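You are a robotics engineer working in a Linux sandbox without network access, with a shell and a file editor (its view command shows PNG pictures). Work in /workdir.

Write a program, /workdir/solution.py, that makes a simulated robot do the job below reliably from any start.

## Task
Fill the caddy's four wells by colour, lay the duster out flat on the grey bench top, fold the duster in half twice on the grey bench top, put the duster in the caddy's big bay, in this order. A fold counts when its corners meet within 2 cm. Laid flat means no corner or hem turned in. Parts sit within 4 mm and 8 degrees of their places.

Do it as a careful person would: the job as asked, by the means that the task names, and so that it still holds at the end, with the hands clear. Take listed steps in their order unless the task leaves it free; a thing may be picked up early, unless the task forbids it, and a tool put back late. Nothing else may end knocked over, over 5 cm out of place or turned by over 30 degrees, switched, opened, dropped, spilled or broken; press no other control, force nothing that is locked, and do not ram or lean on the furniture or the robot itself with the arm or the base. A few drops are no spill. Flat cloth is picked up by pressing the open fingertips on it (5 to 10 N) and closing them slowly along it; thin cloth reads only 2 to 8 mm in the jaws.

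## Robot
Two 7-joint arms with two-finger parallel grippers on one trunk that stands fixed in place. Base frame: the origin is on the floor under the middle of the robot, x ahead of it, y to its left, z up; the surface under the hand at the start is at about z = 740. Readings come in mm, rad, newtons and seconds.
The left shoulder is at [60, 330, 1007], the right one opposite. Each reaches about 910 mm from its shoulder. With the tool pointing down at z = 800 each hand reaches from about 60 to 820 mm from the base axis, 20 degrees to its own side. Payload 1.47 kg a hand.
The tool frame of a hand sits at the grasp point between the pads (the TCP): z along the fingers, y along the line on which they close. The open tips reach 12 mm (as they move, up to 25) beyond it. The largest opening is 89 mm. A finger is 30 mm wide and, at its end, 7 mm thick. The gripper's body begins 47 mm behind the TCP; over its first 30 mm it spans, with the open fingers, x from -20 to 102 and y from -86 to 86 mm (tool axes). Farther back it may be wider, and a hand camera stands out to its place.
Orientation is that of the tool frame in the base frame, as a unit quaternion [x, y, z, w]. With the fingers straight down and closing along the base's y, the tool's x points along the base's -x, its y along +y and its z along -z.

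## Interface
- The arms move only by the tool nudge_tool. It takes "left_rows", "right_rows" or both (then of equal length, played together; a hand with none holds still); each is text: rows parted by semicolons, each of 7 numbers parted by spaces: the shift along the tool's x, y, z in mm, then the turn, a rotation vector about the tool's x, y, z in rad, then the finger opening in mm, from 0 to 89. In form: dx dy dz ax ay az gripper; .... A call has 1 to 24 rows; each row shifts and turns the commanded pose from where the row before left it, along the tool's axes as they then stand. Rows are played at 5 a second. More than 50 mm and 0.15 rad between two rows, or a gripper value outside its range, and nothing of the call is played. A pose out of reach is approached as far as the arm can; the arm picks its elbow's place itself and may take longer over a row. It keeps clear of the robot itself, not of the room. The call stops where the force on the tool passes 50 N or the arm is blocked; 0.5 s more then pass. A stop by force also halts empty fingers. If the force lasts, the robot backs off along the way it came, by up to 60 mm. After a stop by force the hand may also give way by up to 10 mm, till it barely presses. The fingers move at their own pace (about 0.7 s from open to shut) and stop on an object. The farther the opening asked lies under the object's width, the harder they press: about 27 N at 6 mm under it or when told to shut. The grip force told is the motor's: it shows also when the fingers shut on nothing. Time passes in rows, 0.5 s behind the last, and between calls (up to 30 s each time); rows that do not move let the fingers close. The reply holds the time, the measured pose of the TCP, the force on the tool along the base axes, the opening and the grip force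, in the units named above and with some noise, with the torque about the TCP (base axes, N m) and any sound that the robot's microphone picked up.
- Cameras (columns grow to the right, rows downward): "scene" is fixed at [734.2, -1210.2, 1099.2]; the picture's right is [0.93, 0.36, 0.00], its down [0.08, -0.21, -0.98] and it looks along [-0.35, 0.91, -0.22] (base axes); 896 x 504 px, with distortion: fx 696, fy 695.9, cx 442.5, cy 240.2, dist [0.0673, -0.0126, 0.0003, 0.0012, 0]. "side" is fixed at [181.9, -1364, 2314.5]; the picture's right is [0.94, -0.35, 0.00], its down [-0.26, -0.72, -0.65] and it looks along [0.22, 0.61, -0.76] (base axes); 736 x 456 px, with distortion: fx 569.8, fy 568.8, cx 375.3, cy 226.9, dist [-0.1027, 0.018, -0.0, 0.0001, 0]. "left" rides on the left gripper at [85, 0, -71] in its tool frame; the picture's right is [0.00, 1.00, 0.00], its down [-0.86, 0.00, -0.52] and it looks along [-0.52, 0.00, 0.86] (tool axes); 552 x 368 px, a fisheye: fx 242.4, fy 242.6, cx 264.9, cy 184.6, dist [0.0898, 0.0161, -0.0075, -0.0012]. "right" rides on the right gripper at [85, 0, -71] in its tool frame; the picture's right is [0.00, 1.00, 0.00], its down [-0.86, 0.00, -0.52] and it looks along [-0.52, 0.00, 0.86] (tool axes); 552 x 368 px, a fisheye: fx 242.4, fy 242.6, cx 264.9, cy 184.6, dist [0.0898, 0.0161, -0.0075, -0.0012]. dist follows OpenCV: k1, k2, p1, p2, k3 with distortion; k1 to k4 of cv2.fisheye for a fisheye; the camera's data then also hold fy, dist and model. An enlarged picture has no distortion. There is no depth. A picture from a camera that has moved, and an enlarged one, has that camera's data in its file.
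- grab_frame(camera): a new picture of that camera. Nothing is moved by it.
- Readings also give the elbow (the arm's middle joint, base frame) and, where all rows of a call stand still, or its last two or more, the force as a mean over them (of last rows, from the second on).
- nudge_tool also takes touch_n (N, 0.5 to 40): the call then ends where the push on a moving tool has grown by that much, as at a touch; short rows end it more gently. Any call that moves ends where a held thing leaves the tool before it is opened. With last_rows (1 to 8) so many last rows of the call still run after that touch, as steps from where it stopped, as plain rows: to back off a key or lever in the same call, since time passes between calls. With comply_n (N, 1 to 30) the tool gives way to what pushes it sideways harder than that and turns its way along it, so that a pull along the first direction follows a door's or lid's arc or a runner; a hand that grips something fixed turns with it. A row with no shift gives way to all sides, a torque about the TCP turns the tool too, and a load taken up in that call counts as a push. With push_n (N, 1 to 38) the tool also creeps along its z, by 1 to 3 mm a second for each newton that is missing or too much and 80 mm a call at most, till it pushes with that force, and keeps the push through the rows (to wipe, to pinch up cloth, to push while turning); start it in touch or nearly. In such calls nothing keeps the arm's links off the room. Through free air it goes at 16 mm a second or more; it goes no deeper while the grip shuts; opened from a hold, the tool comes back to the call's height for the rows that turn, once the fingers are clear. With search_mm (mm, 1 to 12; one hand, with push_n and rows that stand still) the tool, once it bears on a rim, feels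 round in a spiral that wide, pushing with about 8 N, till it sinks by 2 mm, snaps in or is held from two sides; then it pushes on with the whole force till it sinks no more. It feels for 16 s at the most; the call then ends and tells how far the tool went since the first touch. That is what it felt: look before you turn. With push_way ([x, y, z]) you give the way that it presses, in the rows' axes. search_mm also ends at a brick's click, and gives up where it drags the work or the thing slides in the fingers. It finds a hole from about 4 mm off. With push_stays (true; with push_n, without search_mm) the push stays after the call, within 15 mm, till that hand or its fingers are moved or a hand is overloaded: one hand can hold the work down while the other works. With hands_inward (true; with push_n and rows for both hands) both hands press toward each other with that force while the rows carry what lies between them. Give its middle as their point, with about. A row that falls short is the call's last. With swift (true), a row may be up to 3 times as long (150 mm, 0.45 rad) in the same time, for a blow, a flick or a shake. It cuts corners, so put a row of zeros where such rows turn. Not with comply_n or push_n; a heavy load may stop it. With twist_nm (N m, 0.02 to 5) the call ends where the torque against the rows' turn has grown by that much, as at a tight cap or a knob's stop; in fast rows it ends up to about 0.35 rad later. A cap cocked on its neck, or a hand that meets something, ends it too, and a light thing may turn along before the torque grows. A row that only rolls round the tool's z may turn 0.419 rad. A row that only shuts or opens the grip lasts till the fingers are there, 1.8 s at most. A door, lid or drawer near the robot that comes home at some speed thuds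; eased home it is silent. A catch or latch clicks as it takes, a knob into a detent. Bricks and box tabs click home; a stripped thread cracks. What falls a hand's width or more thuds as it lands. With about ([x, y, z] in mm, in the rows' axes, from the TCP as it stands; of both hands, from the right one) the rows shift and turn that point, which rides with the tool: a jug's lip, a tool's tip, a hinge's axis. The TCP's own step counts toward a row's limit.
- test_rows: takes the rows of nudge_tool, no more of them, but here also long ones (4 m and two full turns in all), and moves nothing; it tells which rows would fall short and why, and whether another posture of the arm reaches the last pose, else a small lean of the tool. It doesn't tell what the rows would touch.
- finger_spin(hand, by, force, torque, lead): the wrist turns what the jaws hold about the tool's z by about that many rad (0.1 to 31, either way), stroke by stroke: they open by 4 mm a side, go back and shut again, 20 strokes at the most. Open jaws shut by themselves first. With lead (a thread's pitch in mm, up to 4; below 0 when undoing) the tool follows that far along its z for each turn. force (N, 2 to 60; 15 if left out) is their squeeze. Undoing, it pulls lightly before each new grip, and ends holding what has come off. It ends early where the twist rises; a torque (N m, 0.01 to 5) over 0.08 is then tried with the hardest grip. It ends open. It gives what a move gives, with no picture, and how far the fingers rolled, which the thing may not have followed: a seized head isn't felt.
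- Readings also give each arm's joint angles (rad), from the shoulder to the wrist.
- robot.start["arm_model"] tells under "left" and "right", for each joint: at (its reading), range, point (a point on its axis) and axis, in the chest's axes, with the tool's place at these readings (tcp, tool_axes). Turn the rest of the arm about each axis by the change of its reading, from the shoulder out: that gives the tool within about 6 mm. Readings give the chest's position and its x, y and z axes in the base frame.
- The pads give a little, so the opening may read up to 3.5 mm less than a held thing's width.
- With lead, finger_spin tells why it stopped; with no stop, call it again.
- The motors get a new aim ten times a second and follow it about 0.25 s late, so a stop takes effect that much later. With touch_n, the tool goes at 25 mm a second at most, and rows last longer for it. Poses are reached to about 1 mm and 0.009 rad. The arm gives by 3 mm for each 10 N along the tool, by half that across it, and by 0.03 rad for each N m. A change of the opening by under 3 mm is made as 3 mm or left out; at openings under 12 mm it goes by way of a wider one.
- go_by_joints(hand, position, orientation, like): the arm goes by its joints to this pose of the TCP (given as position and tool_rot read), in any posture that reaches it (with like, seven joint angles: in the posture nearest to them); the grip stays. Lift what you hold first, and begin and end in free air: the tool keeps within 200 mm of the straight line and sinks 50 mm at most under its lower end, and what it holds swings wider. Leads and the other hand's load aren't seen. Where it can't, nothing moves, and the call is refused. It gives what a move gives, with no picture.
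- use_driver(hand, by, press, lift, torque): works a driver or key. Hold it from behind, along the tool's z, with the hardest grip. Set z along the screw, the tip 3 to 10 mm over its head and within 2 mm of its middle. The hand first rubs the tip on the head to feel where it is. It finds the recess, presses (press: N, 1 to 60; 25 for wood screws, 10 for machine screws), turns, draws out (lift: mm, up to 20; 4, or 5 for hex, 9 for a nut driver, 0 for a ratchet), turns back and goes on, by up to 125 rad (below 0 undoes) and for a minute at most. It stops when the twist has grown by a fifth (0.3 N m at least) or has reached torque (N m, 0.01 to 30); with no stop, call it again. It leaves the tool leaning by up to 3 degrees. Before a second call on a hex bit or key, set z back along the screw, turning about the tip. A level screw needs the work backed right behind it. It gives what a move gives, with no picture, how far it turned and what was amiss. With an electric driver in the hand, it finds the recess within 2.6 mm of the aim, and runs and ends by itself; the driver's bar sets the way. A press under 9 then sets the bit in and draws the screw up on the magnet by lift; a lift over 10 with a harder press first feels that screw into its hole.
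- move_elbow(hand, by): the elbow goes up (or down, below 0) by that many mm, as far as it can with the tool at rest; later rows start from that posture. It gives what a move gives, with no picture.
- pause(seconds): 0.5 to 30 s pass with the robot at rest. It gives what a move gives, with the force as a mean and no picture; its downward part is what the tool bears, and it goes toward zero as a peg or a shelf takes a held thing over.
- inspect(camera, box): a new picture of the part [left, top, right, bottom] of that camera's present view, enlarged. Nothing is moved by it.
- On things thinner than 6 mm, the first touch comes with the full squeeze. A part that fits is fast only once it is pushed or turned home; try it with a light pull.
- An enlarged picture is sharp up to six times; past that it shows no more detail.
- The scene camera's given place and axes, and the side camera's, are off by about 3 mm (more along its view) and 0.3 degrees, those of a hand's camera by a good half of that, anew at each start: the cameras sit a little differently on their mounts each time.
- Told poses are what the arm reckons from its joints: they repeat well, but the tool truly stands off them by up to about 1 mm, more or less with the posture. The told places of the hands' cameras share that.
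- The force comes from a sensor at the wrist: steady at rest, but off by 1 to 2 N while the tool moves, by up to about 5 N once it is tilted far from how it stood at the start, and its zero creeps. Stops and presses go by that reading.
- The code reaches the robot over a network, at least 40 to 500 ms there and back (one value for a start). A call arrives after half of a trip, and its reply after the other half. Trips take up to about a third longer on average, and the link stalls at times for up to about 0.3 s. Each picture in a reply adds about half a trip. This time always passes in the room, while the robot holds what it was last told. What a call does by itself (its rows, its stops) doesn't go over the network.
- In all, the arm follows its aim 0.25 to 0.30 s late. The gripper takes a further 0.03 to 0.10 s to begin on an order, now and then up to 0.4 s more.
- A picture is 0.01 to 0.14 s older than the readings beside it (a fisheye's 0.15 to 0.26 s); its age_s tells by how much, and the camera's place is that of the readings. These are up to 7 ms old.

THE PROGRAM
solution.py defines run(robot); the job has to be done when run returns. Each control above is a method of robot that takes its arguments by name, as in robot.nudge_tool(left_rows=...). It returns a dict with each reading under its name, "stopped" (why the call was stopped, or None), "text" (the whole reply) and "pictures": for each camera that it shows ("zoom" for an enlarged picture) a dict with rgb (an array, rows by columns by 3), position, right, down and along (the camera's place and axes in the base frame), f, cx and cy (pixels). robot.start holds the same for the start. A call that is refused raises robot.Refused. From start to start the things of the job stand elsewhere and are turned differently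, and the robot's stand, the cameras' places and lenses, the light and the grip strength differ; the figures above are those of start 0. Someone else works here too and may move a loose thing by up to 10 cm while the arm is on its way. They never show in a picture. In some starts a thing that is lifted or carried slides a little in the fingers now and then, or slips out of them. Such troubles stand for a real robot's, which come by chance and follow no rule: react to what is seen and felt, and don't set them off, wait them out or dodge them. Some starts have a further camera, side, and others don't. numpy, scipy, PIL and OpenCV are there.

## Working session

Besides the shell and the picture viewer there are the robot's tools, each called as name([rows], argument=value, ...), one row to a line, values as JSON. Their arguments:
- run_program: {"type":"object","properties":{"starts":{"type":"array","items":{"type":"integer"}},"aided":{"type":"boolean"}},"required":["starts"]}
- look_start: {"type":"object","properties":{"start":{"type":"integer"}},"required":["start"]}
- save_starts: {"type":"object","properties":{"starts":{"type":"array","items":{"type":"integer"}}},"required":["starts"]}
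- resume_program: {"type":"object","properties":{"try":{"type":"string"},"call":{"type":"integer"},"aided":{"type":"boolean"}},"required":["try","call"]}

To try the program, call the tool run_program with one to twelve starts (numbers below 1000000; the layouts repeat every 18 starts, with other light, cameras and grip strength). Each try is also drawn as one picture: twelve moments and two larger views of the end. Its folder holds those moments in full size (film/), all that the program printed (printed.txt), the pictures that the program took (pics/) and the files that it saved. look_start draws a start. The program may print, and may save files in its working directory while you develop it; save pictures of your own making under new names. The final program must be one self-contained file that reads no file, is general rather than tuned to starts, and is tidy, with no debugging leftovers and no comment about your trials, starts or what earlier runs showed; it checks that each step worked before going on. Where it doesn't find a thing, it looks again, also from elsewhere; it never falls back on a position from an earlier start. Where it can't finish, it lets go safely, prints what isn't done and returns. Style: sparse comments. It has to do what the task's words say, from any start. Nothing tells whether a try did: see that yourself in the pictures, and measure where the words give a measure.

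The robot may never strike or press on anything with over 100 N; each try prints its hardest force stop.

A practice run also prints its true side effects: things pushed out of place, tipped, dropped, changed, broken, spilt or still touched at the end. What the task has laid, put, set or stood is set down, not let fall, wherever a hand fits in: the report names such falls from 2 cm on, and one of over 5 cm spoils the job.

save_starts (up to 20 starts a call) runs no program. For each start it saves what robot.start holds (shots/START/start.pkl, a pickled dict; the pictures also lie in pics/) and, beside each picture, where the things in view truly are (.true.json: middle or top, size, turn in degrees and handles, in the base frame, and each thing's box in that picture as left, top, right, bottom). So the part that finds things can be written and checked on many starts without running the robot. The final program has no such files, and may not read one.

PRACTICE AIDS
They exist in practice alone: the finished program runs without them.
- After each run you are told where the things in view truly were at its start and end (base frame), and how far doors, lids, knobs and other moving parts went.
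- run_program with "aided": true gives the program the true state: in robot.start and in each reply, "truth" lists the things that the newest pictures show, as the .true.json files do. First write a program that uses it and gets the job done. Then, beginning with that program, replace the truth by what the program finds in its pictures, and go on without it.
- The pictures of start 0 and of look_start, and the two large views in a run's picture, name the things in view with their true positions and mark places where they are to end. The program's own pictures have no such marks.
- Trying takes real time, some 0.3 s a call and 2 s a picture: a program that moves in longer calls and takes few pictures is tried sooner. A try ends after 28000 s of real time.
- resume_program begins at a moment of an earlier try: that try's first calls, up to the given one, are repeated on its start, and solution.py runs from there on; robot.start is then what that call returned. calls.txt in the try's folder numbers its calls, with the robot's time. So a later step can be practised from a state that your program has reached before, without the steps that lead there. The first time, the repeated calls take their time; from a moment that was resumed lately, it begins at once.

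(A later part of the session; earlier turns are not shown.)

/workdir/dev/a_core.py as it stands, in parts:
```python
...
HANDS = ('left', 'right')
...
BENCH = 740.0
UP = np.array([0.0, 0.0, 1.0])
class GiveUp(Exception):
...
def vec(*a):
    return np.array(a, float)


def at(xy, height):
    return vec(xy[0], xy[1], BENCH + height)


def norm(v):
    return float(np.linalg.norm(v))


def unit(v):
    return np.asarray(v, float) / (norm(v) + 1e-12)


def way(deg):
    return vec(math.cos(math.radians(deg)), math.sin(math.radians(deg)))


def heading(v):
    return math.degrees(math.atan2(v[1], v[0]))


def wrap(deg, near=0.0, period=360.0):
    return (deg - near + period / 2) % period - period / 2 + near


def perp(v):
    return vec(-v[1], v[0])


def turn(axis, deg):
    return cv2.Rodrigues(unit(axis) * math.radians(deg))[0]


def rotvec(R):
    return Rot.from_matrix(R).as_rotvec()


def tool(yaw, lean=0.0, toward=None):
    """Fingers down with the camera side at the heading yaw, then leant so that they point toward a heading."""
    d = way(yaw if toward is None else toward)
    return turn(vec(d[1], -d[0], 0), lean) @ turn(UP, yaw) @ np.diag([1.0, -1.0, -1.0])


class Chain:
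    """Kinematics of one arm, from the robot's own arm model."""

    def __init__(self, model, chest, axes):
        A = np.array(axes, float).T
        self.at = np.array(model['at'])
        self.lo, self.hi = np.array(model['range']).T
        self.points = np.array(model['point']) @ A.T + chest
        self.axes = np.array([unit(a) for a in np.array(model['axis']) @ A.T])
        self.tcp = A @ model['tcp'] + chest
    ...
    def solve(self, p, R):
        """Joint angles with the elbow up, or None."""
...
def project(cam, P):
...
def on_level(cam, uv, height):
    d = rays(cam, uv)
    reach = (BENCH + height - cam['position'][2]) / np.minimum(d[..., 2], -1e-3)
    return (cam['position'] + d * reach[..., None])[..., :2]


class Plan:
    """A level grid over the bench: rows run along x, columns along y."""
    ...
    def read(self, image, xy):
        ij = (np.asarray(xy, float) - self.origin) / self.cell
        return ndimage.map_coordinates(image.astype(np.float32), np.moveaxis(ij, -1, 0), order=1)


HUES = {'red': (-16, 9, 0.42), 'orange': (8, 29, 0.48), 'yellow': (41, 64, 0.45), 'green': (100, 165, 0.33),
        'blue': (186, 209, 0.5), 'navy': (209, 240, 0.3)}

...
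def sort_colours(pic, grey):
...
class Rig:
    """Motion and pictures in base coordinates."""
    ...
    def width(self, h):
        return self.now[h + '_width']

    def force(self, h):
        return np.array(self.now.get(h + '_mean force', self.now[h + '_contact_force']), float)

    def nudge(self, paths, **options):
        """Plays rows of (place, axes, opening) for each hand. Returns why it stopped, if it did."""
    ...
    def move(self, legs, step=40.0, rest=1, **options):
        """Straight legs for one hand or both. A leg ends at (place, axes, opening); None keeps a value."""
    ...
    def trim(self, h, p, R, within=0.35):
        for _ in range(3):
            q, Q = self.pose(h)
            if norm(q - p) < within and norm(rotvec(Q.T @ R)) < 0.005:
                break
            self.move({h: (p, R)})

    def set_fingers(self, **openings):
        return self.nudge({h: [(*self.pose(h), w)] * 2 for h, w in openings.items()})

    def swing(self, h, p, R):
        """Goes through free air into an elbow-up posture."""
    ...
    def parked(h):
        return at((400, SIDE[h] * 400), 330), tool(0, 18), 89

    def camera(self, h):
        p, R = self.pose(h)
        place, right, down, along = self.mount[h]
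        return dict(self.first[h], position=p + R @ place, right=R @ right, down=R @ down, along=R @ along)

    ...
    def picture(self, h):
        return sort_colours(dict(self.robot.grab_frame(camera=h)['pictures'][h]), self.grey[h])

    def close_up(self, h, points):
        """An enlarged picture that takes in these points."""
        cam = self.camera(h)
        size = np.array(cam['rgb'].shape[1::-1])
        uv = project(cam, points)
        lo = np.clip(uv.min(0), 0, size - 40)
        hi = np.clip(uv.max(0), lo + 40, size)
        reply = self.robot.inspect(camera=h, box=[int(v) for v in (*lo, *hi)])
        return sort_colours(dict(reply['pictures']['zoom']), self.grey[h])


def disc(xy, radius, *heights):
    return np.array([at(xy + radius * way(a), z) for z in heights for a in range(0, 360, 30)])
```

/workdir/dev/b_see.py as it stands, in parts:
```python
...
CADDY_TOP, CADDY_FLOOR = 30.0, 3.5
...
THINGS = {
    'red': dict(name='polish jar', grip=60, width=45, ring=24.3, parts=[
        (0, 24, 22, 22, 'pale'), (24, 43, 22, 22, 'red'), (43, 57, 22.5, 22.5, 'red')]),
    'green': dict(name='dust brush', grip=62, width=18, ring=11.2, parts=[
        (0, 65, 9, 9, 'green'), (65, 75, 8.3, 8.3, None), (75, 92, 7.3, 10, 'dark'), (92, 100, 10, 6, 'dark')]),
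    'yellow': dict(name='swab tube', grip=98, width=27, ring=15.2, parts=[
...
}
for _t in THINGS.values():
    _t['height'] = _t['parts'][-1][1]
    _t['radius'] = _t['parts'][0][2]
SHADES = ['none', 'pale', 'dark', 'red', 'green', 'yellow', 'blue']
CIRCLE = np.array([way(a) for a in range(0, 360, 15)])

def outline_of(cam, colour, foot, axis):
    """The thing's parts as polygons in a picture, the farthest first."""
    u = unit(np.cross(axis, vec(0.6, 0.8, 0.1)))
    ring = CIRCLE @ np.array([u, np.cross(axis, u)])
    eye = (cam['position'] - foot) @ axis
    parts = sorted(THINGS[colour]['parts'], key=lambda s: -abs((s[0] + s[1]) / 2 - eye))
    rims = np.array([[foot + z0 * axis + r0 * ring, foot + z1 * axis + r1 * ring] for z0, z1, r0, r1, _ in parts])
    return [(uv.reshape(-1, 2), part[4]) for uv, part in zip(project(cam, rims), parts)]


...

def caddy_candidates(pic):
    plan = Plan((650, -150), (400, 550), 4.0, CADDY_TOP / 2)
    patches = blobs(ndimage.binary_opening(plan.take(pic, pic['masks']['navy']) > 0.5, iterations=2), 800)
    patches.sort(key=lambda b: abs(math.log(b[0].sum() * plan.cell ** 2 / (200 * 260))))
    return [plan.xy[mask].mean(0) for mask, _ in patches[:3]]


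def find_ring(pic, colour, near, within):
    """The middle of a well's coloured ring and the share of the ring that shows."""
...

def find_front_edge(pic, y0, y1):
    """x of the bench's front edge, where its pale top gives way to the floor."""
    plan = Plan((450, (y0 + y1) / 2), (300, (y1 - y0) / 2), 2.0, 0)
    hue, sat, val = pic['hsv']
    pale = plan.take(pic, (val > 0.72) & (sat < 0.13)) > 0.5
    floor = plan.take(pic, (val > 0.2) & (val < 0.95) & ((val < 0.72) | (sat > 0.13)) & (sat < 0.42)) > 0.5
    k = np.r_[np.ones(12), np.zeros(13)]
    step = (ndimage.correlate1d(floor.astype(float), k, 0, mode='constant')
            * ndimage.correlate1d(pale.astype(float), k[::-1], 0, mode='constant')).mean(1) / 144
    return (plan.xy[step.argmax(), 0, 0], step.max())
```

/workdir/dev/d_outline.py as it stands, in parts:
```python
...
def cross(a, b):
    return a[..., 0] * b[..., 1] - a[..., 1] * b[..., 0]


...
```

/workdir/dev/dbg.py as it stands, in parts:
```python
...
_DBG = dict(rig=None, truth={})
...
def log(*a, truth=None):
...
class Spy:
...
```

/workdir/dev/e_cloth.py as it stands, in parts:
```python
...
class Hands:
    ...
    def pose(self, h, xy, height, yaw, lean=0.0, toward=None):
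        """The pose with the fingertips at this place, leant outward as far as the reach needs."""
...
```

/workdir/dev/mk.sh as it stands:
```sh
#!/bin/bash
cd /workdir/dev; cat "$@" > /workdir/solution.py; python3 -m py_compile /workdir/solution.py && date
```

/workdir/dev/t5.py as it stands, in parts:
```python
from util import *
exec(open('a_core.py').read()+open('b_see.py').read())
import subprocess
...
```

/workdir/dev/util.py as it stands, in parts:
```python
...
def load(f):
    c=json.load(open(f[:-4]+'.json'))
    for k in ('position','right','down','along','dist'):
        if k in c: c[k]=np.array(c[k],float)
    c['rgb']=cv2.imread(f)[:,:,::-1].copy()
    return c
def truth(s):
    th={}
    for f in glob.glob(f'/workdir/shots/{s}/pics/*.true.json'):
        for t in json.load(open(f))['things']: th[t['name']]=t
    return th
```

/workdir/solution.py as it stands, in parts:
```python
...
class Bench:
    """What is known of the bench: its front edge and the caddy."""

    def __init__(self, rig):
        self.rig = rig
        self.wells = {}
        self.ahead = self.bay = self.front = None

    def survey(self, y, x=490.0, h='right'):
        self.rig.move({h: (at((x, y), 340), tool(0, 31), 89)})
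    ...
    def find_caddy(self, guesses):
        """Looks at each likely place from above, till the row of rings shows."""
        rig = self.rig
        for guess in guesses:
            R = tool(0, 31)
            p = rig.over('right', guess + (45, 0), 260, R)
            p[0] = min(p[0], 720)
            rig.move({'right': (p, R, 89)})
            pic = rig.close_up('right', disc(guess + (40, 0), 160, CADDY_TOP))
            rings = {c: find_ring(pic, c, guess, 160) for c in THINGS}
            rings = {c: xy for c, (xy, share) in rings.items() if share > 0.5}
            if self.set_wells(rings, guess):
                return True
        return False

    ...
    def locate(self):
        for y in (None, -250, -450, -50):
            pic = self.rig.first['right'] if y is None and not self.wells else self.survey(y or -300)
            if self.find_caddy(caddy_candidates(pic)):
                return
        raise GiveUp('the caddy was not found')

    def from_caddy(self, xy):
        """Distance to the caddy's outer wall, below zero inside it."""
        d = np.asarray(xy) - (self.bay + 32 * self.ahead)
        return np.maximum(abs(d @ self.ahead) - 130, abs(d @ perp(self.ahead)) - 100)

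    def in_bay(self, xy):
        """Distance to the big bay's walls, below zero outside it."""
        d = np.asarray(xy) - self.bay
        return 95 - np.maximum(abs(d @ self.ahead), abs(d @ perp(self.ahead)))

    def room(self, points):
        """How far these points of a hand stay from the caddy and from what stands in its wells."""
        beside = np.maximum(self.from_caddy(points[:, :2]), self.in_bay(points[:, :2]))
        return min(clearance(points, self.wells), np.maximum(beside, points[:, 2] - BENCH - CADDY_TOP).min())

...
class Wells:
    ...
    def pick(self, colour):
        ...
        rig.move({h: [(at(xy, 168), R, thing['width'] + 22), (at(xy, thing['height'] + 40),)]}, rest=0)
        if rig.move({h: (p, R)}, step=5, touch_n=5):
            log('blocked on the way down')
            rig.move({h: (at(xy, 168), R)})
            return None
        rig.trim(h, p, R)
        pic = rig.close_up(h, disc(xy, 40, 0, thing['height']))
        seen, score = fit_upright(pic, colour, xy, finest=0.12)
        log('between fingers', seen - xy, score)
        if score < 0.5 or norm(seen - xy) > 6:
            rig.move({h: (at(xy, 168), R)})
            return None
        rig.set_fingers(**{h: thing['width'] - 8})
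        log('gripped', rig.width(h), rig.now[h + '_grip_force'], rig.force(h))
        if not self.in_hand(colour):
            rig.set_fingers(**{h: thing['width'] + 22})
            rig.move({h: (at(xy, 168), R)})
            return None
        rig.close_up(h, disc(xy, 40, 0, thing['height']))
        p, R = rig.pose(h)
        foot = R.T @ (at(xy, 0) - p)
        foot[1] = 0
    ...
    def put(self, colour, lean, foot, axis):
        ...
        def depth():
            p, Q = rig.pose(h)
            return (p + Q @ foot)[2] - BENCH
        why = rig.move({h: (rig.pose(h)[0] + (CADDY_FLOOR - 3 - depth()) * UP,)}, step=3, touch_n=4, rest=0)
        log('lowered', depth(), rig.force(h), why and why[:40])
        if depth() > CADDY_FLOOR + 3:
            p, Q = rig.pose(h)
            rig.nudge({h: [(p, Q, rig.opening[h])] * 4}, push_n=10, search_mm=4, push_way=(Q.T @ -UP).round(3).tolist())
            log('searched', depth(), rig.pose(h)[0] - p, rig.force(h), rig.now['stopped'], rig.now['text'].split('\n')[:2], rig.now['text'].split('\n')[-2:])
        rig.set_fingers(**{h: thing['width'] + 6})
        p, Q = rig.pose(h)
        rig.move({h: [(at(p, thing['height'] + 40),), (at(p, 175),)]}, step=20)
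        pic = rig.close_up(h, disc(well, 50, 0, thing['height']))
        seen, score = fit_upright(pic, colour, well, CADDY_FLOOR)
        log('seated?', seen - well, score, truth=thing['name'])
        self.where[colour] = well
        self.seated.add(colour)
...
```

```bash
cd /workdir/dev; mkdir -p old; cp a_core.py b_see.py c_wells.py e_cloth.py d_outline.py old/
python3 - <<'E'
import re
s=open('a_core.py').read()
s=s.replace("""'blue': (186, 209, 0.5), 'navy': (209, 240, 0.3)}""","""'blue': (186, 211, 0.36), 'navy': (211, 240, 0.3)}""")
s=s.replace('''class Chain:
''','''def onto(a, b):
    """The shortest turn that takes one direction onto another."""
    return turn(np.cross(a, b), math.degrees(math.atan2(norm(np.cross(a, b)), a @ b)))


def yaw_of(R):
    return heading(onto(R[:, 2], -UP) @ R[:, 0])


class Chain:
''')
open('a_core.py','w').write(s)

s=open('b_see.py').read()
a=s.index("def outline_of"); b=s.index("def caddy_candidates")
new='''class Thing:
    """One of the things for the wells at a pose: the middle of its foot, and its axis from there."""

    def __init__(self, colour, foot, axis=UP):
        self.colour, self.foot, self.axis = colour, foot, axis
        self.__dict__.update(THINGS[colour])
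        self.height, self.radius = self.parts[-1][1], self.parts[0][2]
        self.middle = foot + self.height / 2 * axis
        self.xy, self.upright = self.middle[:2], axis[2] > 0.98

    def moved(self, M, source, target):
        return Thing(self.colour, target + M @ (self.foot - source), M @ self.axis)

    def rims(self):
        u = unit(np.cross(self.axis, vec(0.6, 0.8, 0.1)))
        ring = CIRCLE @ np.array([u, np.cross(self.axis, u)])
        return np.array([np.vstack([self.foot + z0 * self.axis + r0 * ring, self.foot + z1 * self.axis + r1 * ring])
                         for z0, z1, r0, r1, _ in self.parts])

    def points(self):
        return self.rims().reshape(-1, 3)

    def gap(self, points):
        """How far these points stay from the thing and from the space under it."""
        d = points - self.middle
        if self.upright:
            return np.maximum(np.linalg.norm(d[:, :2], axis=1) - self.radius - 1, d[:, 2] - self.height / 2).min()
        along = d @ self.axis
        return np.maximum(np.linalg.norm(d - along[:, None] * self.axis, axis=1) - self.radius, abs(along) - self.height / 2).min()

    def window(self, pic, spare):
        uv = project(pic, self.points())
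        pad = spare * pic['f'] / norm(self.middle - pic['position']) + 2
        size = np.array(pic['rgb'].shape[1::-1])
        lo = np.clip(uv.min(0) - pad, 0, size - 2).astype(int)
        hi = np.clip(uv.max(0) + pad, lo + 1, size).astype(int)
        return np.s_[lo[1]:hi[1], lo[0]:hi[0]]

    def draw(self, pic, window):
        """The thing's shades as a picture would show them."""
        drawn = np.zeros(pic['rgb'][window].shape[:2], np.uint8)
        eye = (pic['position'] - self.foot) @ self.axis
        outlines = np.clip((project(pic, self.rims()) - (window[1].start, window[0].start)) * 16, -1e6, 1e6)
        for part, uv in sorted(zip(self.parts, outlines), key=lambda v: -abs((v[0][0] + v[0][1]) / 2 - eye)):
            cv2.fillConvexPoly(drawn, cv2.convexHull(uv.astype(np.int32)), SHADES.index(part[4]), shift=4)
        return drawn

    def likeness(self, pic, window=None):
        """Overlap, from 0 to 1, between the thing's colours and those seen."""
        window = window or self.window(pic, 8)
        drawn, shows = self.draw(pic, window), ~finger_mask(pic)[window]
        shared = either = 0
        for shade in {part[4] for part in self.parts} - {'pale', 'metal'}:
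            a, b = (drawn == SHADES.index(shade)) & shows, pic['masks'][shade][window] & shows
            shared, either = shared + np.count_nonzero(a & b), either + np.count_nonzero(a | b)
        return shared / max(either, 1)

    def pale_shows(self, pic):
        """How much brighter than their surroundings the thing's white parts are seen, as a share."""
        window = self.window(pic, 12)
        drawn, val = self.draw(pic, window), pic['hsv'][2][window]
        inside, around = val[drawn == SHADES.index('pale')], val[drawn == 0]
        return np.percentile(inside, 75) / np.percentile(around, 75) - 1 if len(inside) and len(around) else 0.0

    def fitted(self, pics, shifts=np.eye(3)[:2], turns=(), pivot=None, steps=(7.0, 1.5)):
        """The best match that these shifts and turns reach, as (thing, likeness)."""
        thing, n = self, len(shifts)
        for step in steps:
            windows = [thing.window(pic, 6 + 1.5 * step) for pic in pics]
            centre = thing.middle if pivot is None else pivot

            def varied(v):
                M = cv2.Rodrigues(np.radians(1.3 * v[n:] @ np.reshape(turns, (-1, 3))))[0]
                return thing.moved(M, centre, centre + v[:n] @ shifts)

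            def misfit(v):
                other = varied(v)
                return -np.mean([other.likeness(pic, window) for pic, window in zip(pics, windows)])
            simplex = step * np.eye(n + len(turns) + 1, n + len(turns), -1)
            best = optimize.minimize(misfit, simplex[0], method='Nelder-Mead',
                                     options=dict(initial_simplex=simplex, xatol=step / 12, fatol=1, maxfev=260))
            thing = varied(best.x)
        return thing, -best.fun


def finger_mask(pic):
    """The gripper's own black parts: dark patches that run into the picture's border."""
    if 'fingers' not in pic:
        labels, _ = ndimage.label(pic['masks']['dark'])
        edge = np.unique(np.r_[labels[-1], labels[:, 0], labels[:, -1]])
        pic['fingers'] = np.isin(labels, edge[edge > 0])
    return pic['fingers']


def blobs(mask, least):
    n, labels, stats, middles = cv2.connectedComponentsWithStats(mask.astype(np.uint8))
    return [(labels == i, middles[i]) for i in 1 + np.argsort(-stats[1:, 4])[:8] if stats[i, 4] >= least]


def recognise(pic, colour, bench, guess=None):
    """The best match for a thing in a picture, standing or else fallen over, as (thing, likeness)."""
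    model = Thing(colour, np.zeros(3))
    marks = [(part[0] + part[1]) / 2 for part in model.parts if part[4] == colour]
    least = 50 * (pic['f'] / (pic['position'][2] - BENCH)) ** 2
    patches = [uv for _, uv in blobs(ndimage.binary_closing(pic['masks'][colour], iterations=2), least)
               if bench.holds(on_level(pic, uv, model.height / 2))][:4]

    def resting(xy, height):
        return at(xy, height + bench.level(xy))
    seeds = [Thing(colour, resting(on_level(pic, uv, mark), 0)) for uv in patches for mark in marks]
    fits = [seed.fitted([pic]) for seed in seeds + [guess] * bool(guess and guess.upright)]
    best = max(fits, key=lambda f: f[1], default=(None, 0.0))
    if best[1] > 0.84:
        return best
    seeds = [Thing(colour, resting(on_level(pic, uv, model.radius), model.radius) - marks[0] * axis, axis)
             for uv in patches for axis in (np.r_[way(a), 0] for a in range(0, 360, 30))]
    fits = [seed.fitted([pic], turns=[UP]) for seed in sorted(seeds, key=lambda t: -t.likeness(pic))[:5]]
    fits += [Thing(colour, resting(on_level(pic, uv, 30), model.height), -UP).fitted([pic]) for uv in patches]
    fallen = max(fits, key=lambda f: f[1] + 0.5 * np.clip(f[0].pale_shows(pic), -0.15, 0.15), default=best)
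    return fallen if fallen[1] > best[1] + 0.08 else best


'''
s=s[:a]+new+s[b:]
s=s.replace("""for _t in THINGS.values():
    _t['height'] = _t['parts'][-1][1]
    _t['radius'] = _t['parts'][0][2]
SHADES = ['none', 'pale',""","""SHADES = ['none', 'metal', 'pale',""").replace("8.3, 8.3, None","8.3, 8.3, 'metal'")
a=s.index("def find_front_edge")
s=s[:a]+'''def bare_bench(pic, plan):
    """Where a picture shows the bench's plain grey top."""
    _, sat, val = pic['hsv']
    grey = plan.take(pic, val * (sat < 0.1))
    return grey > 0.72 * np.median(grey[grey > 0.45])


def find_front_edge(pic, near):
    """x of the bench's front edge: a long step in colour, on the robot's side of a place, with bare bench beyond it."""
    plan = Plan(near - (220, 0), (220, 260), 2.0, 0)
    colour = np.log(plan.take(pic, pic['rgb']) + 8)
    step = np.abs(np.roll(colour, 2, 0) - np.roll(colour, -2, 0)).max(2)
    beyond = np.roll(ndimage.minimum_filter1d(bare_bench(pic, plan), 21, 0), -14, 0)
    support = ((step > 0.1) & beyond).mean(1)[3:-25]
    if support.max() < 0.25:
        return None
    return plan.xy[3 + np.flatnonzero(support > 0.7 * support.max())[-1], 0, 0] - 2
'''
open('b_see.py','w').write(s)
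E
cat > c_wells.py <<'E'


# ---------------------------------------------------------------- the bench

class Bench:
    """What is known of the bench: its front edge and the caddy."""

    def __init__(self, rig):
        self.rig = rig
        self.wells = {}
        self.ahead = self.bay = self.front = self.caddy_side = None

    def survey(self, xy, h='right'):
        """A wide picture straight down."""
        R = tool(0, 31)
        self.rig.move({h: (self.rig.within_reach(h, at(xy, 340), R), R)}, step=48)
        return self.rig.picture(h)

    def find_caddy(self, guesses):
        """Looks at each likely place from above, till the row of rings shows."""
        rig = self.rig
        for guess in guesses:
            R = tool(0, 31)
            rig.move({'right': (rig.within_reach('right', rig.over('right', guess + (45, 0), 260, R), R), R)})
            pic = rig.close_up('right', disc(guess + (40, 0), 160, CADDY_TOP))
            rings = {c: find_ring(pic, c, guess, 160) for c in THINGS}
            rings = {c: xy for c, (xy, share) in rings.items() if share > 0.5}
            if self.set_wells(rings, guess):
                return True
        return False

    def set_wells(self, rings, middle):
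        known = self.wells
        if len(rings) < len(THINGS):
            shared = [c for c in rings if c in known]
            if len(shared) < 2:
                return False
            a, b = shared[0], shared[-1]
            M = turn(UP, heading(rings[b] - rings[a]) - heading(known[b] - known[a]))[:2, :2]
            rings = {c: rings.get(c, rings[a] + M @ (known[c] - known[a])) for c in known}
        ends = max(itertools.combinations(rings.values(), 2), key=lambda e: norm(e[0] - e[1]))
        ahead, centre = perp(unit(ends[1] - ends[0])), (ends[0] + ends[1]) / 2
        if abs(norm(ends[1] - ends[0]) - 140) > 25 or max(abs((xy - centre) @ ahead) for xy in rings.values()) > 4:
            return False
        self.ahead = ahead * np.sign((centre - middle) @ ahead)
        self.wells = rings
        self.bay = centre - 130 * self.ahead + 3 * unit(rings['red'] - rings['blue'])
        self.caddy_side = self.bay[1] + 100 * abs(self.ahead[0]) + max(162 * self.ahead[1], -98 * self.ahead[1])
        return True

    def locate(self):
        for y in (-250, -450, -50, 150):
            if self.find_caddy(caddy_candidates(self.survey(vec(490, y)))):
                return
        raise GiveUp('the caddy was not found')

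    def locate_front(self):
        for y in (200, 320, 80):
            self.front = find_front_edge(self.survey(vec(self.bay[0] - 130, self.bay[1] + y)), self.bay + (0, y))
            if self.front is not None:
                return
        raise GiveUp("the bench's edge was not found")

    def from_caddy(self, xy):
        """Distance to the caddy's outer wall, below zero inside it."""
        d = np.asarray(xy) - (self.bay + 32 * self.ahead)
        return np.maximum(abs(d @ self.ahead) - 130, abs(d @ perp(self.ahead)) - 100)

    def in_bay(self, xy):
        """Distance to the big bay's walls, below zero outside it."""
        d = np.asarray(xy) - self.bay
        return 96 - np.maximum(abs(d @ self.ahead), abs(d @ perp(self.ahead)))

    def level(self, xy):
        return CADDY_FLOOR * (self.from_caddy(xy) < 0)

    def from_walls(self, points):
        beside = np.maximum(self.from_caddy(points[:, :2]), self.in_bay(points[:, :2]))
        return np.maximum(beside, points[:, 2] - BENCH - CADDY_TOP).min()

    def seated(self, colour):
        return Thing(colour, at(self.wells[colour], CADDY_FLOOR))

    def room(self, points):
        """How far these points of a hand stay from the caddy and from what stands in its wells."""
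        return min(self.from_walls(points), *(self.seated(c).gap(points) for c in self.wells))

    def holds(self, xy):
        return self.front - 15 < xy[0] < self.front + 560 and -290 < xy[1] - self.bay[1] < 900

    def free_spots(self):
        """Places on the bare bench, near the right arm, with room for a thing and a hand."""
        middle = vec(self.front + 150, self.caddy_side + 130)
        pic = self.survey(middle)
        plan = Plan(middle, (170, 330), 5.0, 0)
        taken = ndimage.binary_opening(~bare_bench(pic, plan) & (plan.take(pic, finger_mask(pic)) < 0.1))
        room = np.minimum(ndimage.distance_transform_edt(~taken) * plan.cell, plan.xy[..., 0] - self.front)
        cost = np.linalg.norm(plan.xy - self.rig.chain['right'].shoulder[:2], axis=2) - 5 * np.minimum(room, 110)
        cost, xy = cost[::6, ::6].ravel(), plan.xy[::6, ::6].reshape(-1, 2)
        return xy[np.argsort(cost)[:8]]


# ---------------------------------------------------------------- filling the wells

def gripper_points(opening):
    w = opening / 2
    half = [(x, y, z) for x in range(-15, 16, 5) for y, z in ((w, 24), (w + 7, 24), (w + 13, 11), (w, 0), (w + 13, -5))]
    half += [(x, y, z) for x in (-12, 12) for y, z in ((w + 20, -20), (w + 36, -38), (w + 52, -52))]
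    half += [(x, y, -47) for x in (-20, 0, 20) for y in (0, 18, 36, 55)]
    half += [(x, y, z) for x in (-38, 38) for y in (0, 25, 50) for z in (-80, -115, -150, -190)]
    half += [(-62, 17, -80), (-62, 17, -125), (100, 15, -75), (85, 15, -55)]
    return np.vstack([half, np.array(half) * (1, -1, 1)]).astype(float)


class Wells:
    HOVER = 168

    def __init__(self, rig, bench):
        self.rig, self.bench = rig, bench
        self.things, self.seated = {}, set()

    def sight(self, pic):
        for colour in set(THINGS) - self.seated:
            thing, score = recognise(pic, colour, self.bench)
            log('sight', colour, thing and thing.xy, thing and thing.axis, score)
            if score > 0.5 and (colour not in self.things or norm(thing.xy - self.things[colour].xy) > 12):
                self.things[colour] = thing

    def search(self, colour, near):
        self.things.pop(colour, None)
        bay = self.bench.bay
        for xy in [near - (20, 0)] + [bay + d for d in ((-120, 170), (-120, -110), (40, 40), (-60, 380), (80, 250))]:
            h = 'right' if xy[1] < 130 else 'left'
            self.make_way(h)
            self.sight(self.bench.survey(xy, h))
            if colour in self.things:
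                return
        raise GiveUp('the %s was not found' % THINGS[colour]['name'])

    def make_way(self, h):
        other = HANDS[h == 'left']
        p, R, _ = self.rig.parked(other)
        if norm(self.rig.pose(other)[0] - p) > 30:
            self.rig.move({other: (p, R)}, step=48)

    def clearance(self, colour, points):
        return min([t.gap(points) for c, t in self.things.items() if c != colour] + [self.bench.from_walls(points) + 3])

    def can_take(self, h, p, R):
        """The cost of a pose for an arm, or None if it is out of easy reach."""
        chain = self.rig.chain[h]
        twist = abs(wrap(yaw_of(R) - heading(p - chain.shoulder)))
        spare = min(chain.spare(p, R), chain.spare(p + 110 * UP, R))
        return 0.04 * twist + 0.1 * max(0, spare - 370) if spare > 15 and twist < 135 else None

    def grasps(self, h, thing):
        """Tool poses that hold a thing across its axis and keep clear of the rest: (cost, gap, place, axes), best first."""
        chain, poses = self.rig.chain[h], []
        if abs(thing.axis[2]) > 0.8:
            p = thing.foot + thing.grip * UP if thing.upright else thing.middle + (thing.height / 2 - 12) * UP
            for lean, off in itertools.product(range(8, 49, 4), range(-100, 101, 10)):
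                poses.append((0.15 * abs(lean - 24), p, tool(heading(p - chain.shoulder) + off, lean), 22))
        else:
            closing = unit(np.cross(thing.axis, UP))
            under = np.cross(thing.axis, closing)
            for pitch, roll, flip, along, bite in itertools.product(range(-40, 61, 10), (0, -10, 10), (1, -1), (0, -0.15, 0.2), (6, 3)):
                R = np.column_stack([flip * thing.axis, flip * closing, under])
                R = turn(thing.axis, roll) @ turn(closing, -pitch) @ R
                p = thing.middle + along * thing.height * thing.axis - R[:, 2] * 10
                p = p + under * (bite - ((p + gripper_points(thing.width) @ R.T - thing.middle) @ under).max())
                poses.append((0.3 * abs(roll) + 10 * abs(along) - bite + 0.03 * abs(pitch), p, R, 13))
        options = []
        for cost, p, R, wider in poses:
            strain = self.can_take(h, p, R)
            if strain is not None:
                points = p + gripper_points(thing.width + wider) @ R.T
                gap = self.clearance(thing.colour, points)
                if (points[:, 2] - self.bench.level(points[:, :2])).min() > BENCH + 0.5:
                    options.append((cost + strain + 2 * max(0, 14 - gap) + 0.3 * max(0, 25 - gap), gap, p, R))
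        return sorted(options, key=lambda v: v[0])

    def direct_grasp(self, thing):
        """A grasp of a standing thing with which the right hand also reaches its well."""
        chain, bench = self.rig.chain['right'], self.bench
        for _, gap, p, R in self.grasps('right', thing) if thing.upright else []:
            at_well = at(bench.wells[thing.colour], thing.grip + 50), turn(UP, heading(bench.ahead) - yaw_of(R)) @ R
            if chain.spare(*at_well) > 15 and chain.solve(p, R) is not None:
                return gap, p, R
        return None

    def inspect(self, h, thing, R):
        """Measures a thing's pose from close by, with the hand over it."""
        rig = self.rig
        self.make_way(h)
        rig.move({h: (rig.within_reach(h, at(thing.xy, self.HOVER), R), R, 89)})
        pics = [rig.close_up(h, disc(thing.xy, 75, 0, thing.height))]
        seen, score = recognise(pics[0], thing.colour, self.bench, thing)
        if score > 0.5 and not (seen.upright and score > 0.8):
            rig.move({h: (rig.within_reach(h, rig.pose(h)[0] - 75 * R[:, 0] * (1, 1, 0) + 40 * R[:, 1], R),)})
            pics.append(rig.close_up(h, disc(seen.xy, 75, 0, thing.height)))
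            across = unit(np.cross(seen.axis, vec(0.3, 0.1, 1)))
            seen, score = seen.fitted(pics, np.eye(3), [across, np.cross(across, seen.axis)], steps=(7.0, 4.0, 1.5))
            if seen.upright:
                seen, score = Thing(seen.colour, at(seen.xy, self.bench.level(seen.xy))).fitted(pics)
        log('inspect', seen and seen.middle, seen and seen.axis, score, len(pics), truth=thing.name)
        if score < 0.62:
            return None
        self.things[thing.colour] = seen
        return seen

    def in_hand(self, h, thing):
        return abs(self.rig.width(h) - thing.width + 1) < 5.5

    def release(self, h, thing):
        rig = self.rig
        rig.set_fingers(**{h: thing.width + 7})
        p, _ = rig.pose(h)
        rig.move({h: [(at(p, max(thing.points()[:, 2]) - BENCH + 40),), (at(p, self.HOVER + 7),)]}, step=20, rest=0)

    def take(self, h, thing, p, R):
        """Grips a thing. Returns its pose in the tool's axes, or None."""
        rig, top = self.rig, thing.points()[:, 2].max() - BENCH
        rig.move({h: [(at(p, self.HOVER), R, thing.width + (22 if thing.upright else 13)), (at(p, top + 42),)]}, rest=0)
        if not rig.move({h: (p, R)}, step=5, touch_n=5):
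            rig.trim(h, p, R, within=1.2)
            seen, score = thing.fitted([rig.close_up(h, thing.points() + disc(vec(0, 0), 18, -BENCH)[:, None])])
            log('between fingers', seen.xy - thing.xy, score)
            if score > 0.55 and norm(seen.xy - thing.xy) < 7:
                rig.set_fingers(**{h: thing.width - 8})
                log('gripped', rig.width(h), rig.now[h + '_grip_force'], rig.force(h))
                if self.in_hand(h, thing):
                    p, R = rig.pose(h)
                    held = seen.moved(R.T, p, np.zeros(3))
                    return held.moved(np.eye(3), held.middle * (0, 1, 0), np.zeros(3))
                rig.set_fingers(**{h: thing.width + 13})
        log('not taken', rig.now['stopped'])
        rig.move({h: (at(p, self.HOVER), R)})
        return None

    def carried(self, h, held):
        p, R = self.rig.pose(h)
        return held.moved(R, np.zeros(3), p)

    def carry(self, h, held, p, R):
        """Takes a held thing to a pose of the tool, as low as what is in the way allows. Tells if it is still held."""
        rig = self.rig
        q, Q = rig.pose(h)
        outward = [heading(v - rig.chain[h].shoulder) for v in (q, p)]
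        spin = wrap(yaw_of(R), outward[1]) - wrap(yaw_of(Q), outward[0])
        tilt = rotvec(turn(UP, -spin) @ R @ Q.T)
        shares = np.linspace(0, 1, 13)
        axes = [turn(UP, spin * s) @ cv2.Rodrigues(tilt * s)[0] @ Q for s in shares]
        body = np.vstack([gripper_points(held.width), held.points()[::2]])
        swept = [body @ A.T for A in axes]
        low = [BENCH - points[:, 2].min() for points in swept]
        aside, routes = np.r_[perp(unit((p - q)[:2])), 0], []
        for height, bend in itertools.product((42, 72, 105, 140), (0, 50, -50, 100, -100)):
            path = [vec(*(q + s * (p - q) + bend * math.sin(math.pi * s) * aside)[:2], z + height) for s, z in zip(shares, low)]
            gap = min(self.clearance(held.colour, c + points) for c, points in zip(path, swept))
            unsafe = any(c[0] < min(self.bench.front + 40, q[0]) or rig.chain[h].spare(c, A) < 5 for c, A in zip(path, axes))
            routes.append((height + 0.25 * abs(bend) + 25 * max(0, 13 - gap) + 200 * unsafe, path))
        path = min(routes, key=lambda v: v[0])[1]
        stride = 1 if norm(p - q) > 200 or abs(spin) + 57 * norm(tilt) > 50 else 2
        why = rig.move({h: list(zip(path, axes))[::stride] + [(p, R)]}, step=42)
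        log('carried', path[0][2] - low[0], why and why[:70], rig.width(h), rig.now[h + '_elbow'])
        return not why and self.in_hand(h, held)

    def lower(self, h, held, level):
        """Lowers a held thing till it touches. Returns the height of its lowest point."""
        def height():
            return self.carried(h, held).points()[:, 2].min() - BENCH
        p, _ = self.rig.pose(h)
        if height() > level + 45:
            self.rig.move({h: (p + (level + 35 - height()) * UP,)}, rest=0)
        self.rig.move({h: (self.rig.pose(h)[0] + (level - 4 - height()) * UP,)}, step=3, touch_n=4, rest=0)
        return height()

    def regauge(self, h, held, pic):
        """The held thing's pose in the tool's axes, anew if the picture shows that it has slid."""
        p, R = self.rig.pose(h)
        thing = self.carried(h, held)
        before = thing.fitted([pic], R.T[1:2], steps=(1.5,))
        after = before[0].fitted([pic], R.T, R.T[1:2], p + 10 * R[:, 2], steps=(4.0, 2.0))
        log('in hand', before[1], after[1], R.T @ (before[0].foot - thing.foot), R.T @ (after[0].foot - thing.foot),
            after[0].axis * 57, 'told', thing.middle, truth=thing.name)
        return (after if after[1] > before[1] + 0.05 else before)[0].moved(R.T, p, np.zeros(3))

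    def put(self, held):
        """Seats a thing that the right hand holds upright."""
        rig, h, bench, colour = self.rig, 'right', self.bench, held.colour
        for _ in range(4):
            R = onto(rig.pose(h)[1] @ held.axis, UP) @ rig.pose(h)[1]
            R = turn(UP, heading(bench.ahead) - yaw_of(R)) @ R
            near = bench.wells[colour] - 78 * bench.ahead
            if not self.carry(h, held, at(near, 42) - R @ held.foot, R):
                return False
            pic = rig.close_up(h, np.vstack([disc(bench.wells[colour], 40, CADDY_TOP), disc(near, 36, 42, 42 + held.height)]))
            held = self.regauge(h, held, pic)
            well, share = find_ring(pic, colour, bench.wells[colour], 30)
            log('well', well, share, None if well is None else well - bench.wells[colour])
            if share < 0.5:
                bench.locate()
                continue
            if self.carried(h, held).axis[2] < 0.9993:
                continue
            bench.wells[colour] = well
            over = at(well, CADDY_TOP + 4) - R @ held.foot
            if rig.move({h: [(over + 8 * UP, R), (over,)]}, step=25):
                return False
            rig.trim(h, over, R, within=0.5)
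            height = self.lower(h, held, CADDY_FLOOR)
            log('lowered', height, rig.force(h))
            if height > CADDY_FLOOR + 8 and self.in_hand(h, held):
                p, Q = rig.pose(h)
                rig.nudge({h: [(p, Q, rig.opening[h])] * 4}, push_n=9, search_mm=4, push_way=(Q.T @ -UP).round(3).tolist())
                height += rig.pose(h)[0][2] - p[2]
                log('searched', height, rig.pose(h)[0] - p, rig.force(h))
            if height < CADDY_FLOOR + 12 or not self.in_hand(h, held):
                self.release(h, bench.seated(colour))
                return self.is_seated(colour, rig.close_up(h, disc(well, 50, 0, held.height)))
        return False

    def is_seated(self, colour, pic):
        meant = self.bench.seated(colour)
        seen, score = meant.fitted([pic])
        log('seated?', seen.xy - meant.xy, score, truth=meant.name)
        return score > 0.55 and norm(seen.xy - meant.xy) < 8

    def step(self, colour):
        """Brings a thing one step nearer to its well."""
        rig, thing = self.rig, self.things[colour]
        direct = self.direct_grasp(thing)
        if not direct:
            raise GiveUp('todo')
        thing = self.inspect('right', thing, direct[2])
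        if thing is None:
            return False
        direct = self.direct_grasp(thing)
        if not direct:
            raise GiveUp('todo')
        log('grasp', direct[0], yaw_of(direct[2]))
        held = self.take('right', thing, *direct[1:])
        if held and self.put(held):
            self.seated.add(colour)
            self.things[colour] = self.bench.seated(colour)
            return True
        rig.move({'right': (at(rig.pose('right')[0], 200),)})
        return False

    def fill(self):
        self.sight(_DBG['pic'])
        for colour in THINGS:
            if colour not in self.things:
                self.search(colour, self.bench.bay - (100, 0))
            for _ in range(3):
                try:
                    if self.step(colour):
                        break
                except GiveUp:
                    break
                self.search(colour, self.rig.pose('right')[0][:2])
E
python3 - <<'E'
s=open('/workdir/dev/a_core.py').read()
s=s.replace('''    def camera(self, h):
''','''    def within_reach(self, h, p, R):
        """The place, drawn toward the shoulder as far as the arm needs."""
        chain = self.chain[h]
        while chain.spare(p, R) < 20:
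            p = p + 10 * unit(chain.shoulder - p) * (1, 1, 0)
        return p

    def camera(self, h):
''')
s=s.replace("uv = project(cam, points)\n        lo","uv = project(cam, np.reshape(points, (-1, 3)))\n        lo")
open('/workdir/dev/a_core.py','w').write(s)
E
cat > m1.py <<'E'


def run(robot):
    rig = _DBG['rig'] = Rig(Spy(robot))
    bench = Bench(rig)
    rig.swing('left', *rig.parked('left')[:2])
    rig.swing('right', at((490, -250), 340), tool(0, 31))
    bench.locate()
    bench.locate_front()
    log('bay', bench.bay, bench.ahead, bench.front, _DBG['truth']['grey bench top']['top'][0] - 340)
    Wells(rig, bench).fill()
    bench.survey(bench.bay + (-50, 0))
E
./mk.sh a_core.py dbg.py b_see.py c_wells.py m1.py
cat > t10.py <<'E'
import sys; sys.path.insert(0,'/workdir'); sys.path.insert(0,'/workdir/dev')
import os; os.makedirs('/tmp/t10',exist_ok=True); os.chdir('/tmp/t10')
import solution as S, util, pickle, numpy as np, time, json, glob
class R: pass
N={v['name']:k for k,v in S.THINGS.items()}
for run in sys.argv[1:]:
    s=int(run.split('start')[1])
    r=R(); r.start=pickle.load(open('/workdir/shots/%d/start.pkl'%(s%18),'rb'))
    rig=S.Rig(r); T=util.truth(s%18)
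    b=S.Bench(rig); b.bay=np.array(T["caddy's big bay"]['top'][:2]); b.ahead=S.vec(1,0); b.front=b.bay[0]-193
    for l in open('/workdir/runs/%s/pics.txt'%run):
        j=json.loads(l)
        pic=S.sort_colours(util.load('/workdir/runs/%s/'%run+j['file']),rig.grey[j['cam']])
        out=[]
        wide='zoom' not in j['file']
        if wide: out.append('front %s/%s'%(S.find_front_edge(pic,S.vec(b.bay[0],pic['position'][1])),b.front))
        elif abs(j['now']['right_position'][2]-908)>3: continue
        for t in j['truth']:
            if t['name'] in N and (wide or S.norm(np.array(t['centre'][:2])-pic['position'][:2])<20):
                t0=time.time(); th,sc=S.recognise(pic,N[t['name']],b)
                out.append('%s %.2f %s %s t%d %.1fs'%(N[t['name']][0],sc,th and np.round(th.middle-t['centre']).astype(int),th and ('' if th.upright else np.round(th.axis,1)),t['tilt'],time.time()-t0))
        print(j['n'],' | '.join(out))
E
python3 t10.py 007_start14 007_start0 2>&1 | cut -c1-220 | head -34
```

```text
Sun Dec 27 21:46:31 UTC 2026
6 r 0.98 [-1 -1  0]  t0 0.0s
15 front 440.0/445.0 | b 0.52 [1 1 0]  t0 0.2s | y 0.74 [1 1 0]  t0 0.1s | g 0.52 [3 1 0]  t0 0.1s | r 0.80 [2 3 0]  t0 0.1s
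6 r 0.99 [1 1 0]  t0 0.0s
18 front 290.0/295.0 | b 0.40 [274 155   4]  t0 0.2s | y 0.72 [2 5 0]  t0 0.1s | g 0.70 [2 6 0]  t0 0.1s | r 0.72 [2 1 0] [-1.  0.  0.] t89 0.1s
20 r 0.82 [0 0 0] [-1. -0.  0.] t89 0.2s
29 front 290.0/295.0 | b 0.40 [275 156   4]  t0 0.2s | y 0.70 [2 4 0]  t0 0.1s | g 0.72 [1 7 0]  t0 0.1s | r 0.73 [2 2 0] [-1.  0.  0.] t89 0.1s
31 r 0.82 [0 1 0] [-1. -0.  0.] t89 0.2s
40 front 290.0/295.0 | b 0.39 [275 155   4]  t0 0.2s | y 0.71 [2 6 0]  t0 0.1s | g 0.67 [1 7 0]  t0 0.1s | r 0.73 [3 2 0] [-1.  0.  0.] t89 0.1s
42 r 0.82 [0 0 0] [-1. -0.  0.] t89 0.2s
48 front 290.0/295.0 | b 0.39 [275 156   4]  t0 0.2s | y 0.72 [3 4 0]  t0 0.1s | g 0.71 [2 7 0]  t0 0.1s | r 0.72 [2 2 0] [-1.  0.  0.] t89 0.1s
50 g 0.00 None None t0 0.0s
52 front 290.0/295.0 | b 0.37 [275 157   4]  t0 0.2s | y 0.70 [2 4 0]  t0 0.1s | g 0.70 [1 6 0]  t0 0.1s | r 0.72 [2 2 0] [-1. -0.  0.] t89 0.1s
54 g 0.00 None None t0 0.0s
56 front 290.0/295.0 | b 0.39 [275 156   4]  t0 0.2s | y 0.71 [3 7 0]  t0 0.1s | g 0.70 [2 7 0]  t0 0.1s | r 0.72 [2 2 0] [-1.  0.  0.] t89 0.1s
58 g 0.00 None None t0 0.0s
60 front 290.0/295.0 | b 0.39 [274 154   4]  t0 0.2s | y 0.71 [3 4 0]  t0 0.1s | g 0.72 [0 7 0]  t0 0.1s | r 0.72 [0 0 0] [-1.  0.  0.] t89 0.1s
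62 g 0.00 None None t0 0.0s
64 front 290.0/295.0 | b 0.39 [274 155   4]  t0 0.2s | y 0.70 [3 5 0]  t0 0.1s | g 0.70 [1 7 0]  t0 0.1s | r 0.75 [4 2 0] [-1.  0.  0.] t89 0.1s
66 y 0.99 [1 1 0]  t0 0.0s
86 b 0.89 [1 0 0]  t0 0.0s
104 front 290.0/295.0 | b 0.70 [2 1 0]  t0 0.2s | y 0.80 [2 1 0]  t0 0.1s | g 0.59 [2 2 0]  t0 0.1s | r 0.66 [-3 -4  0] [-0.9  0.4  0. ] t89 0.1s
```

```bash
cd /workdir/dev; sed -i 's/\[-1\], 0, 0\] - 2/[-1], 0, 0]/' b_see.py; sed -i 's/if score > 0.5 and (colour not in self.things/if score > 0.45 and (colour not in self.things/' c_wells.py; ./mk.sh a_core.py dbg.py b_see.py c_wells.py m1.py
```

```text
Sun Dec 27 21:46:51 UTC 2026
```

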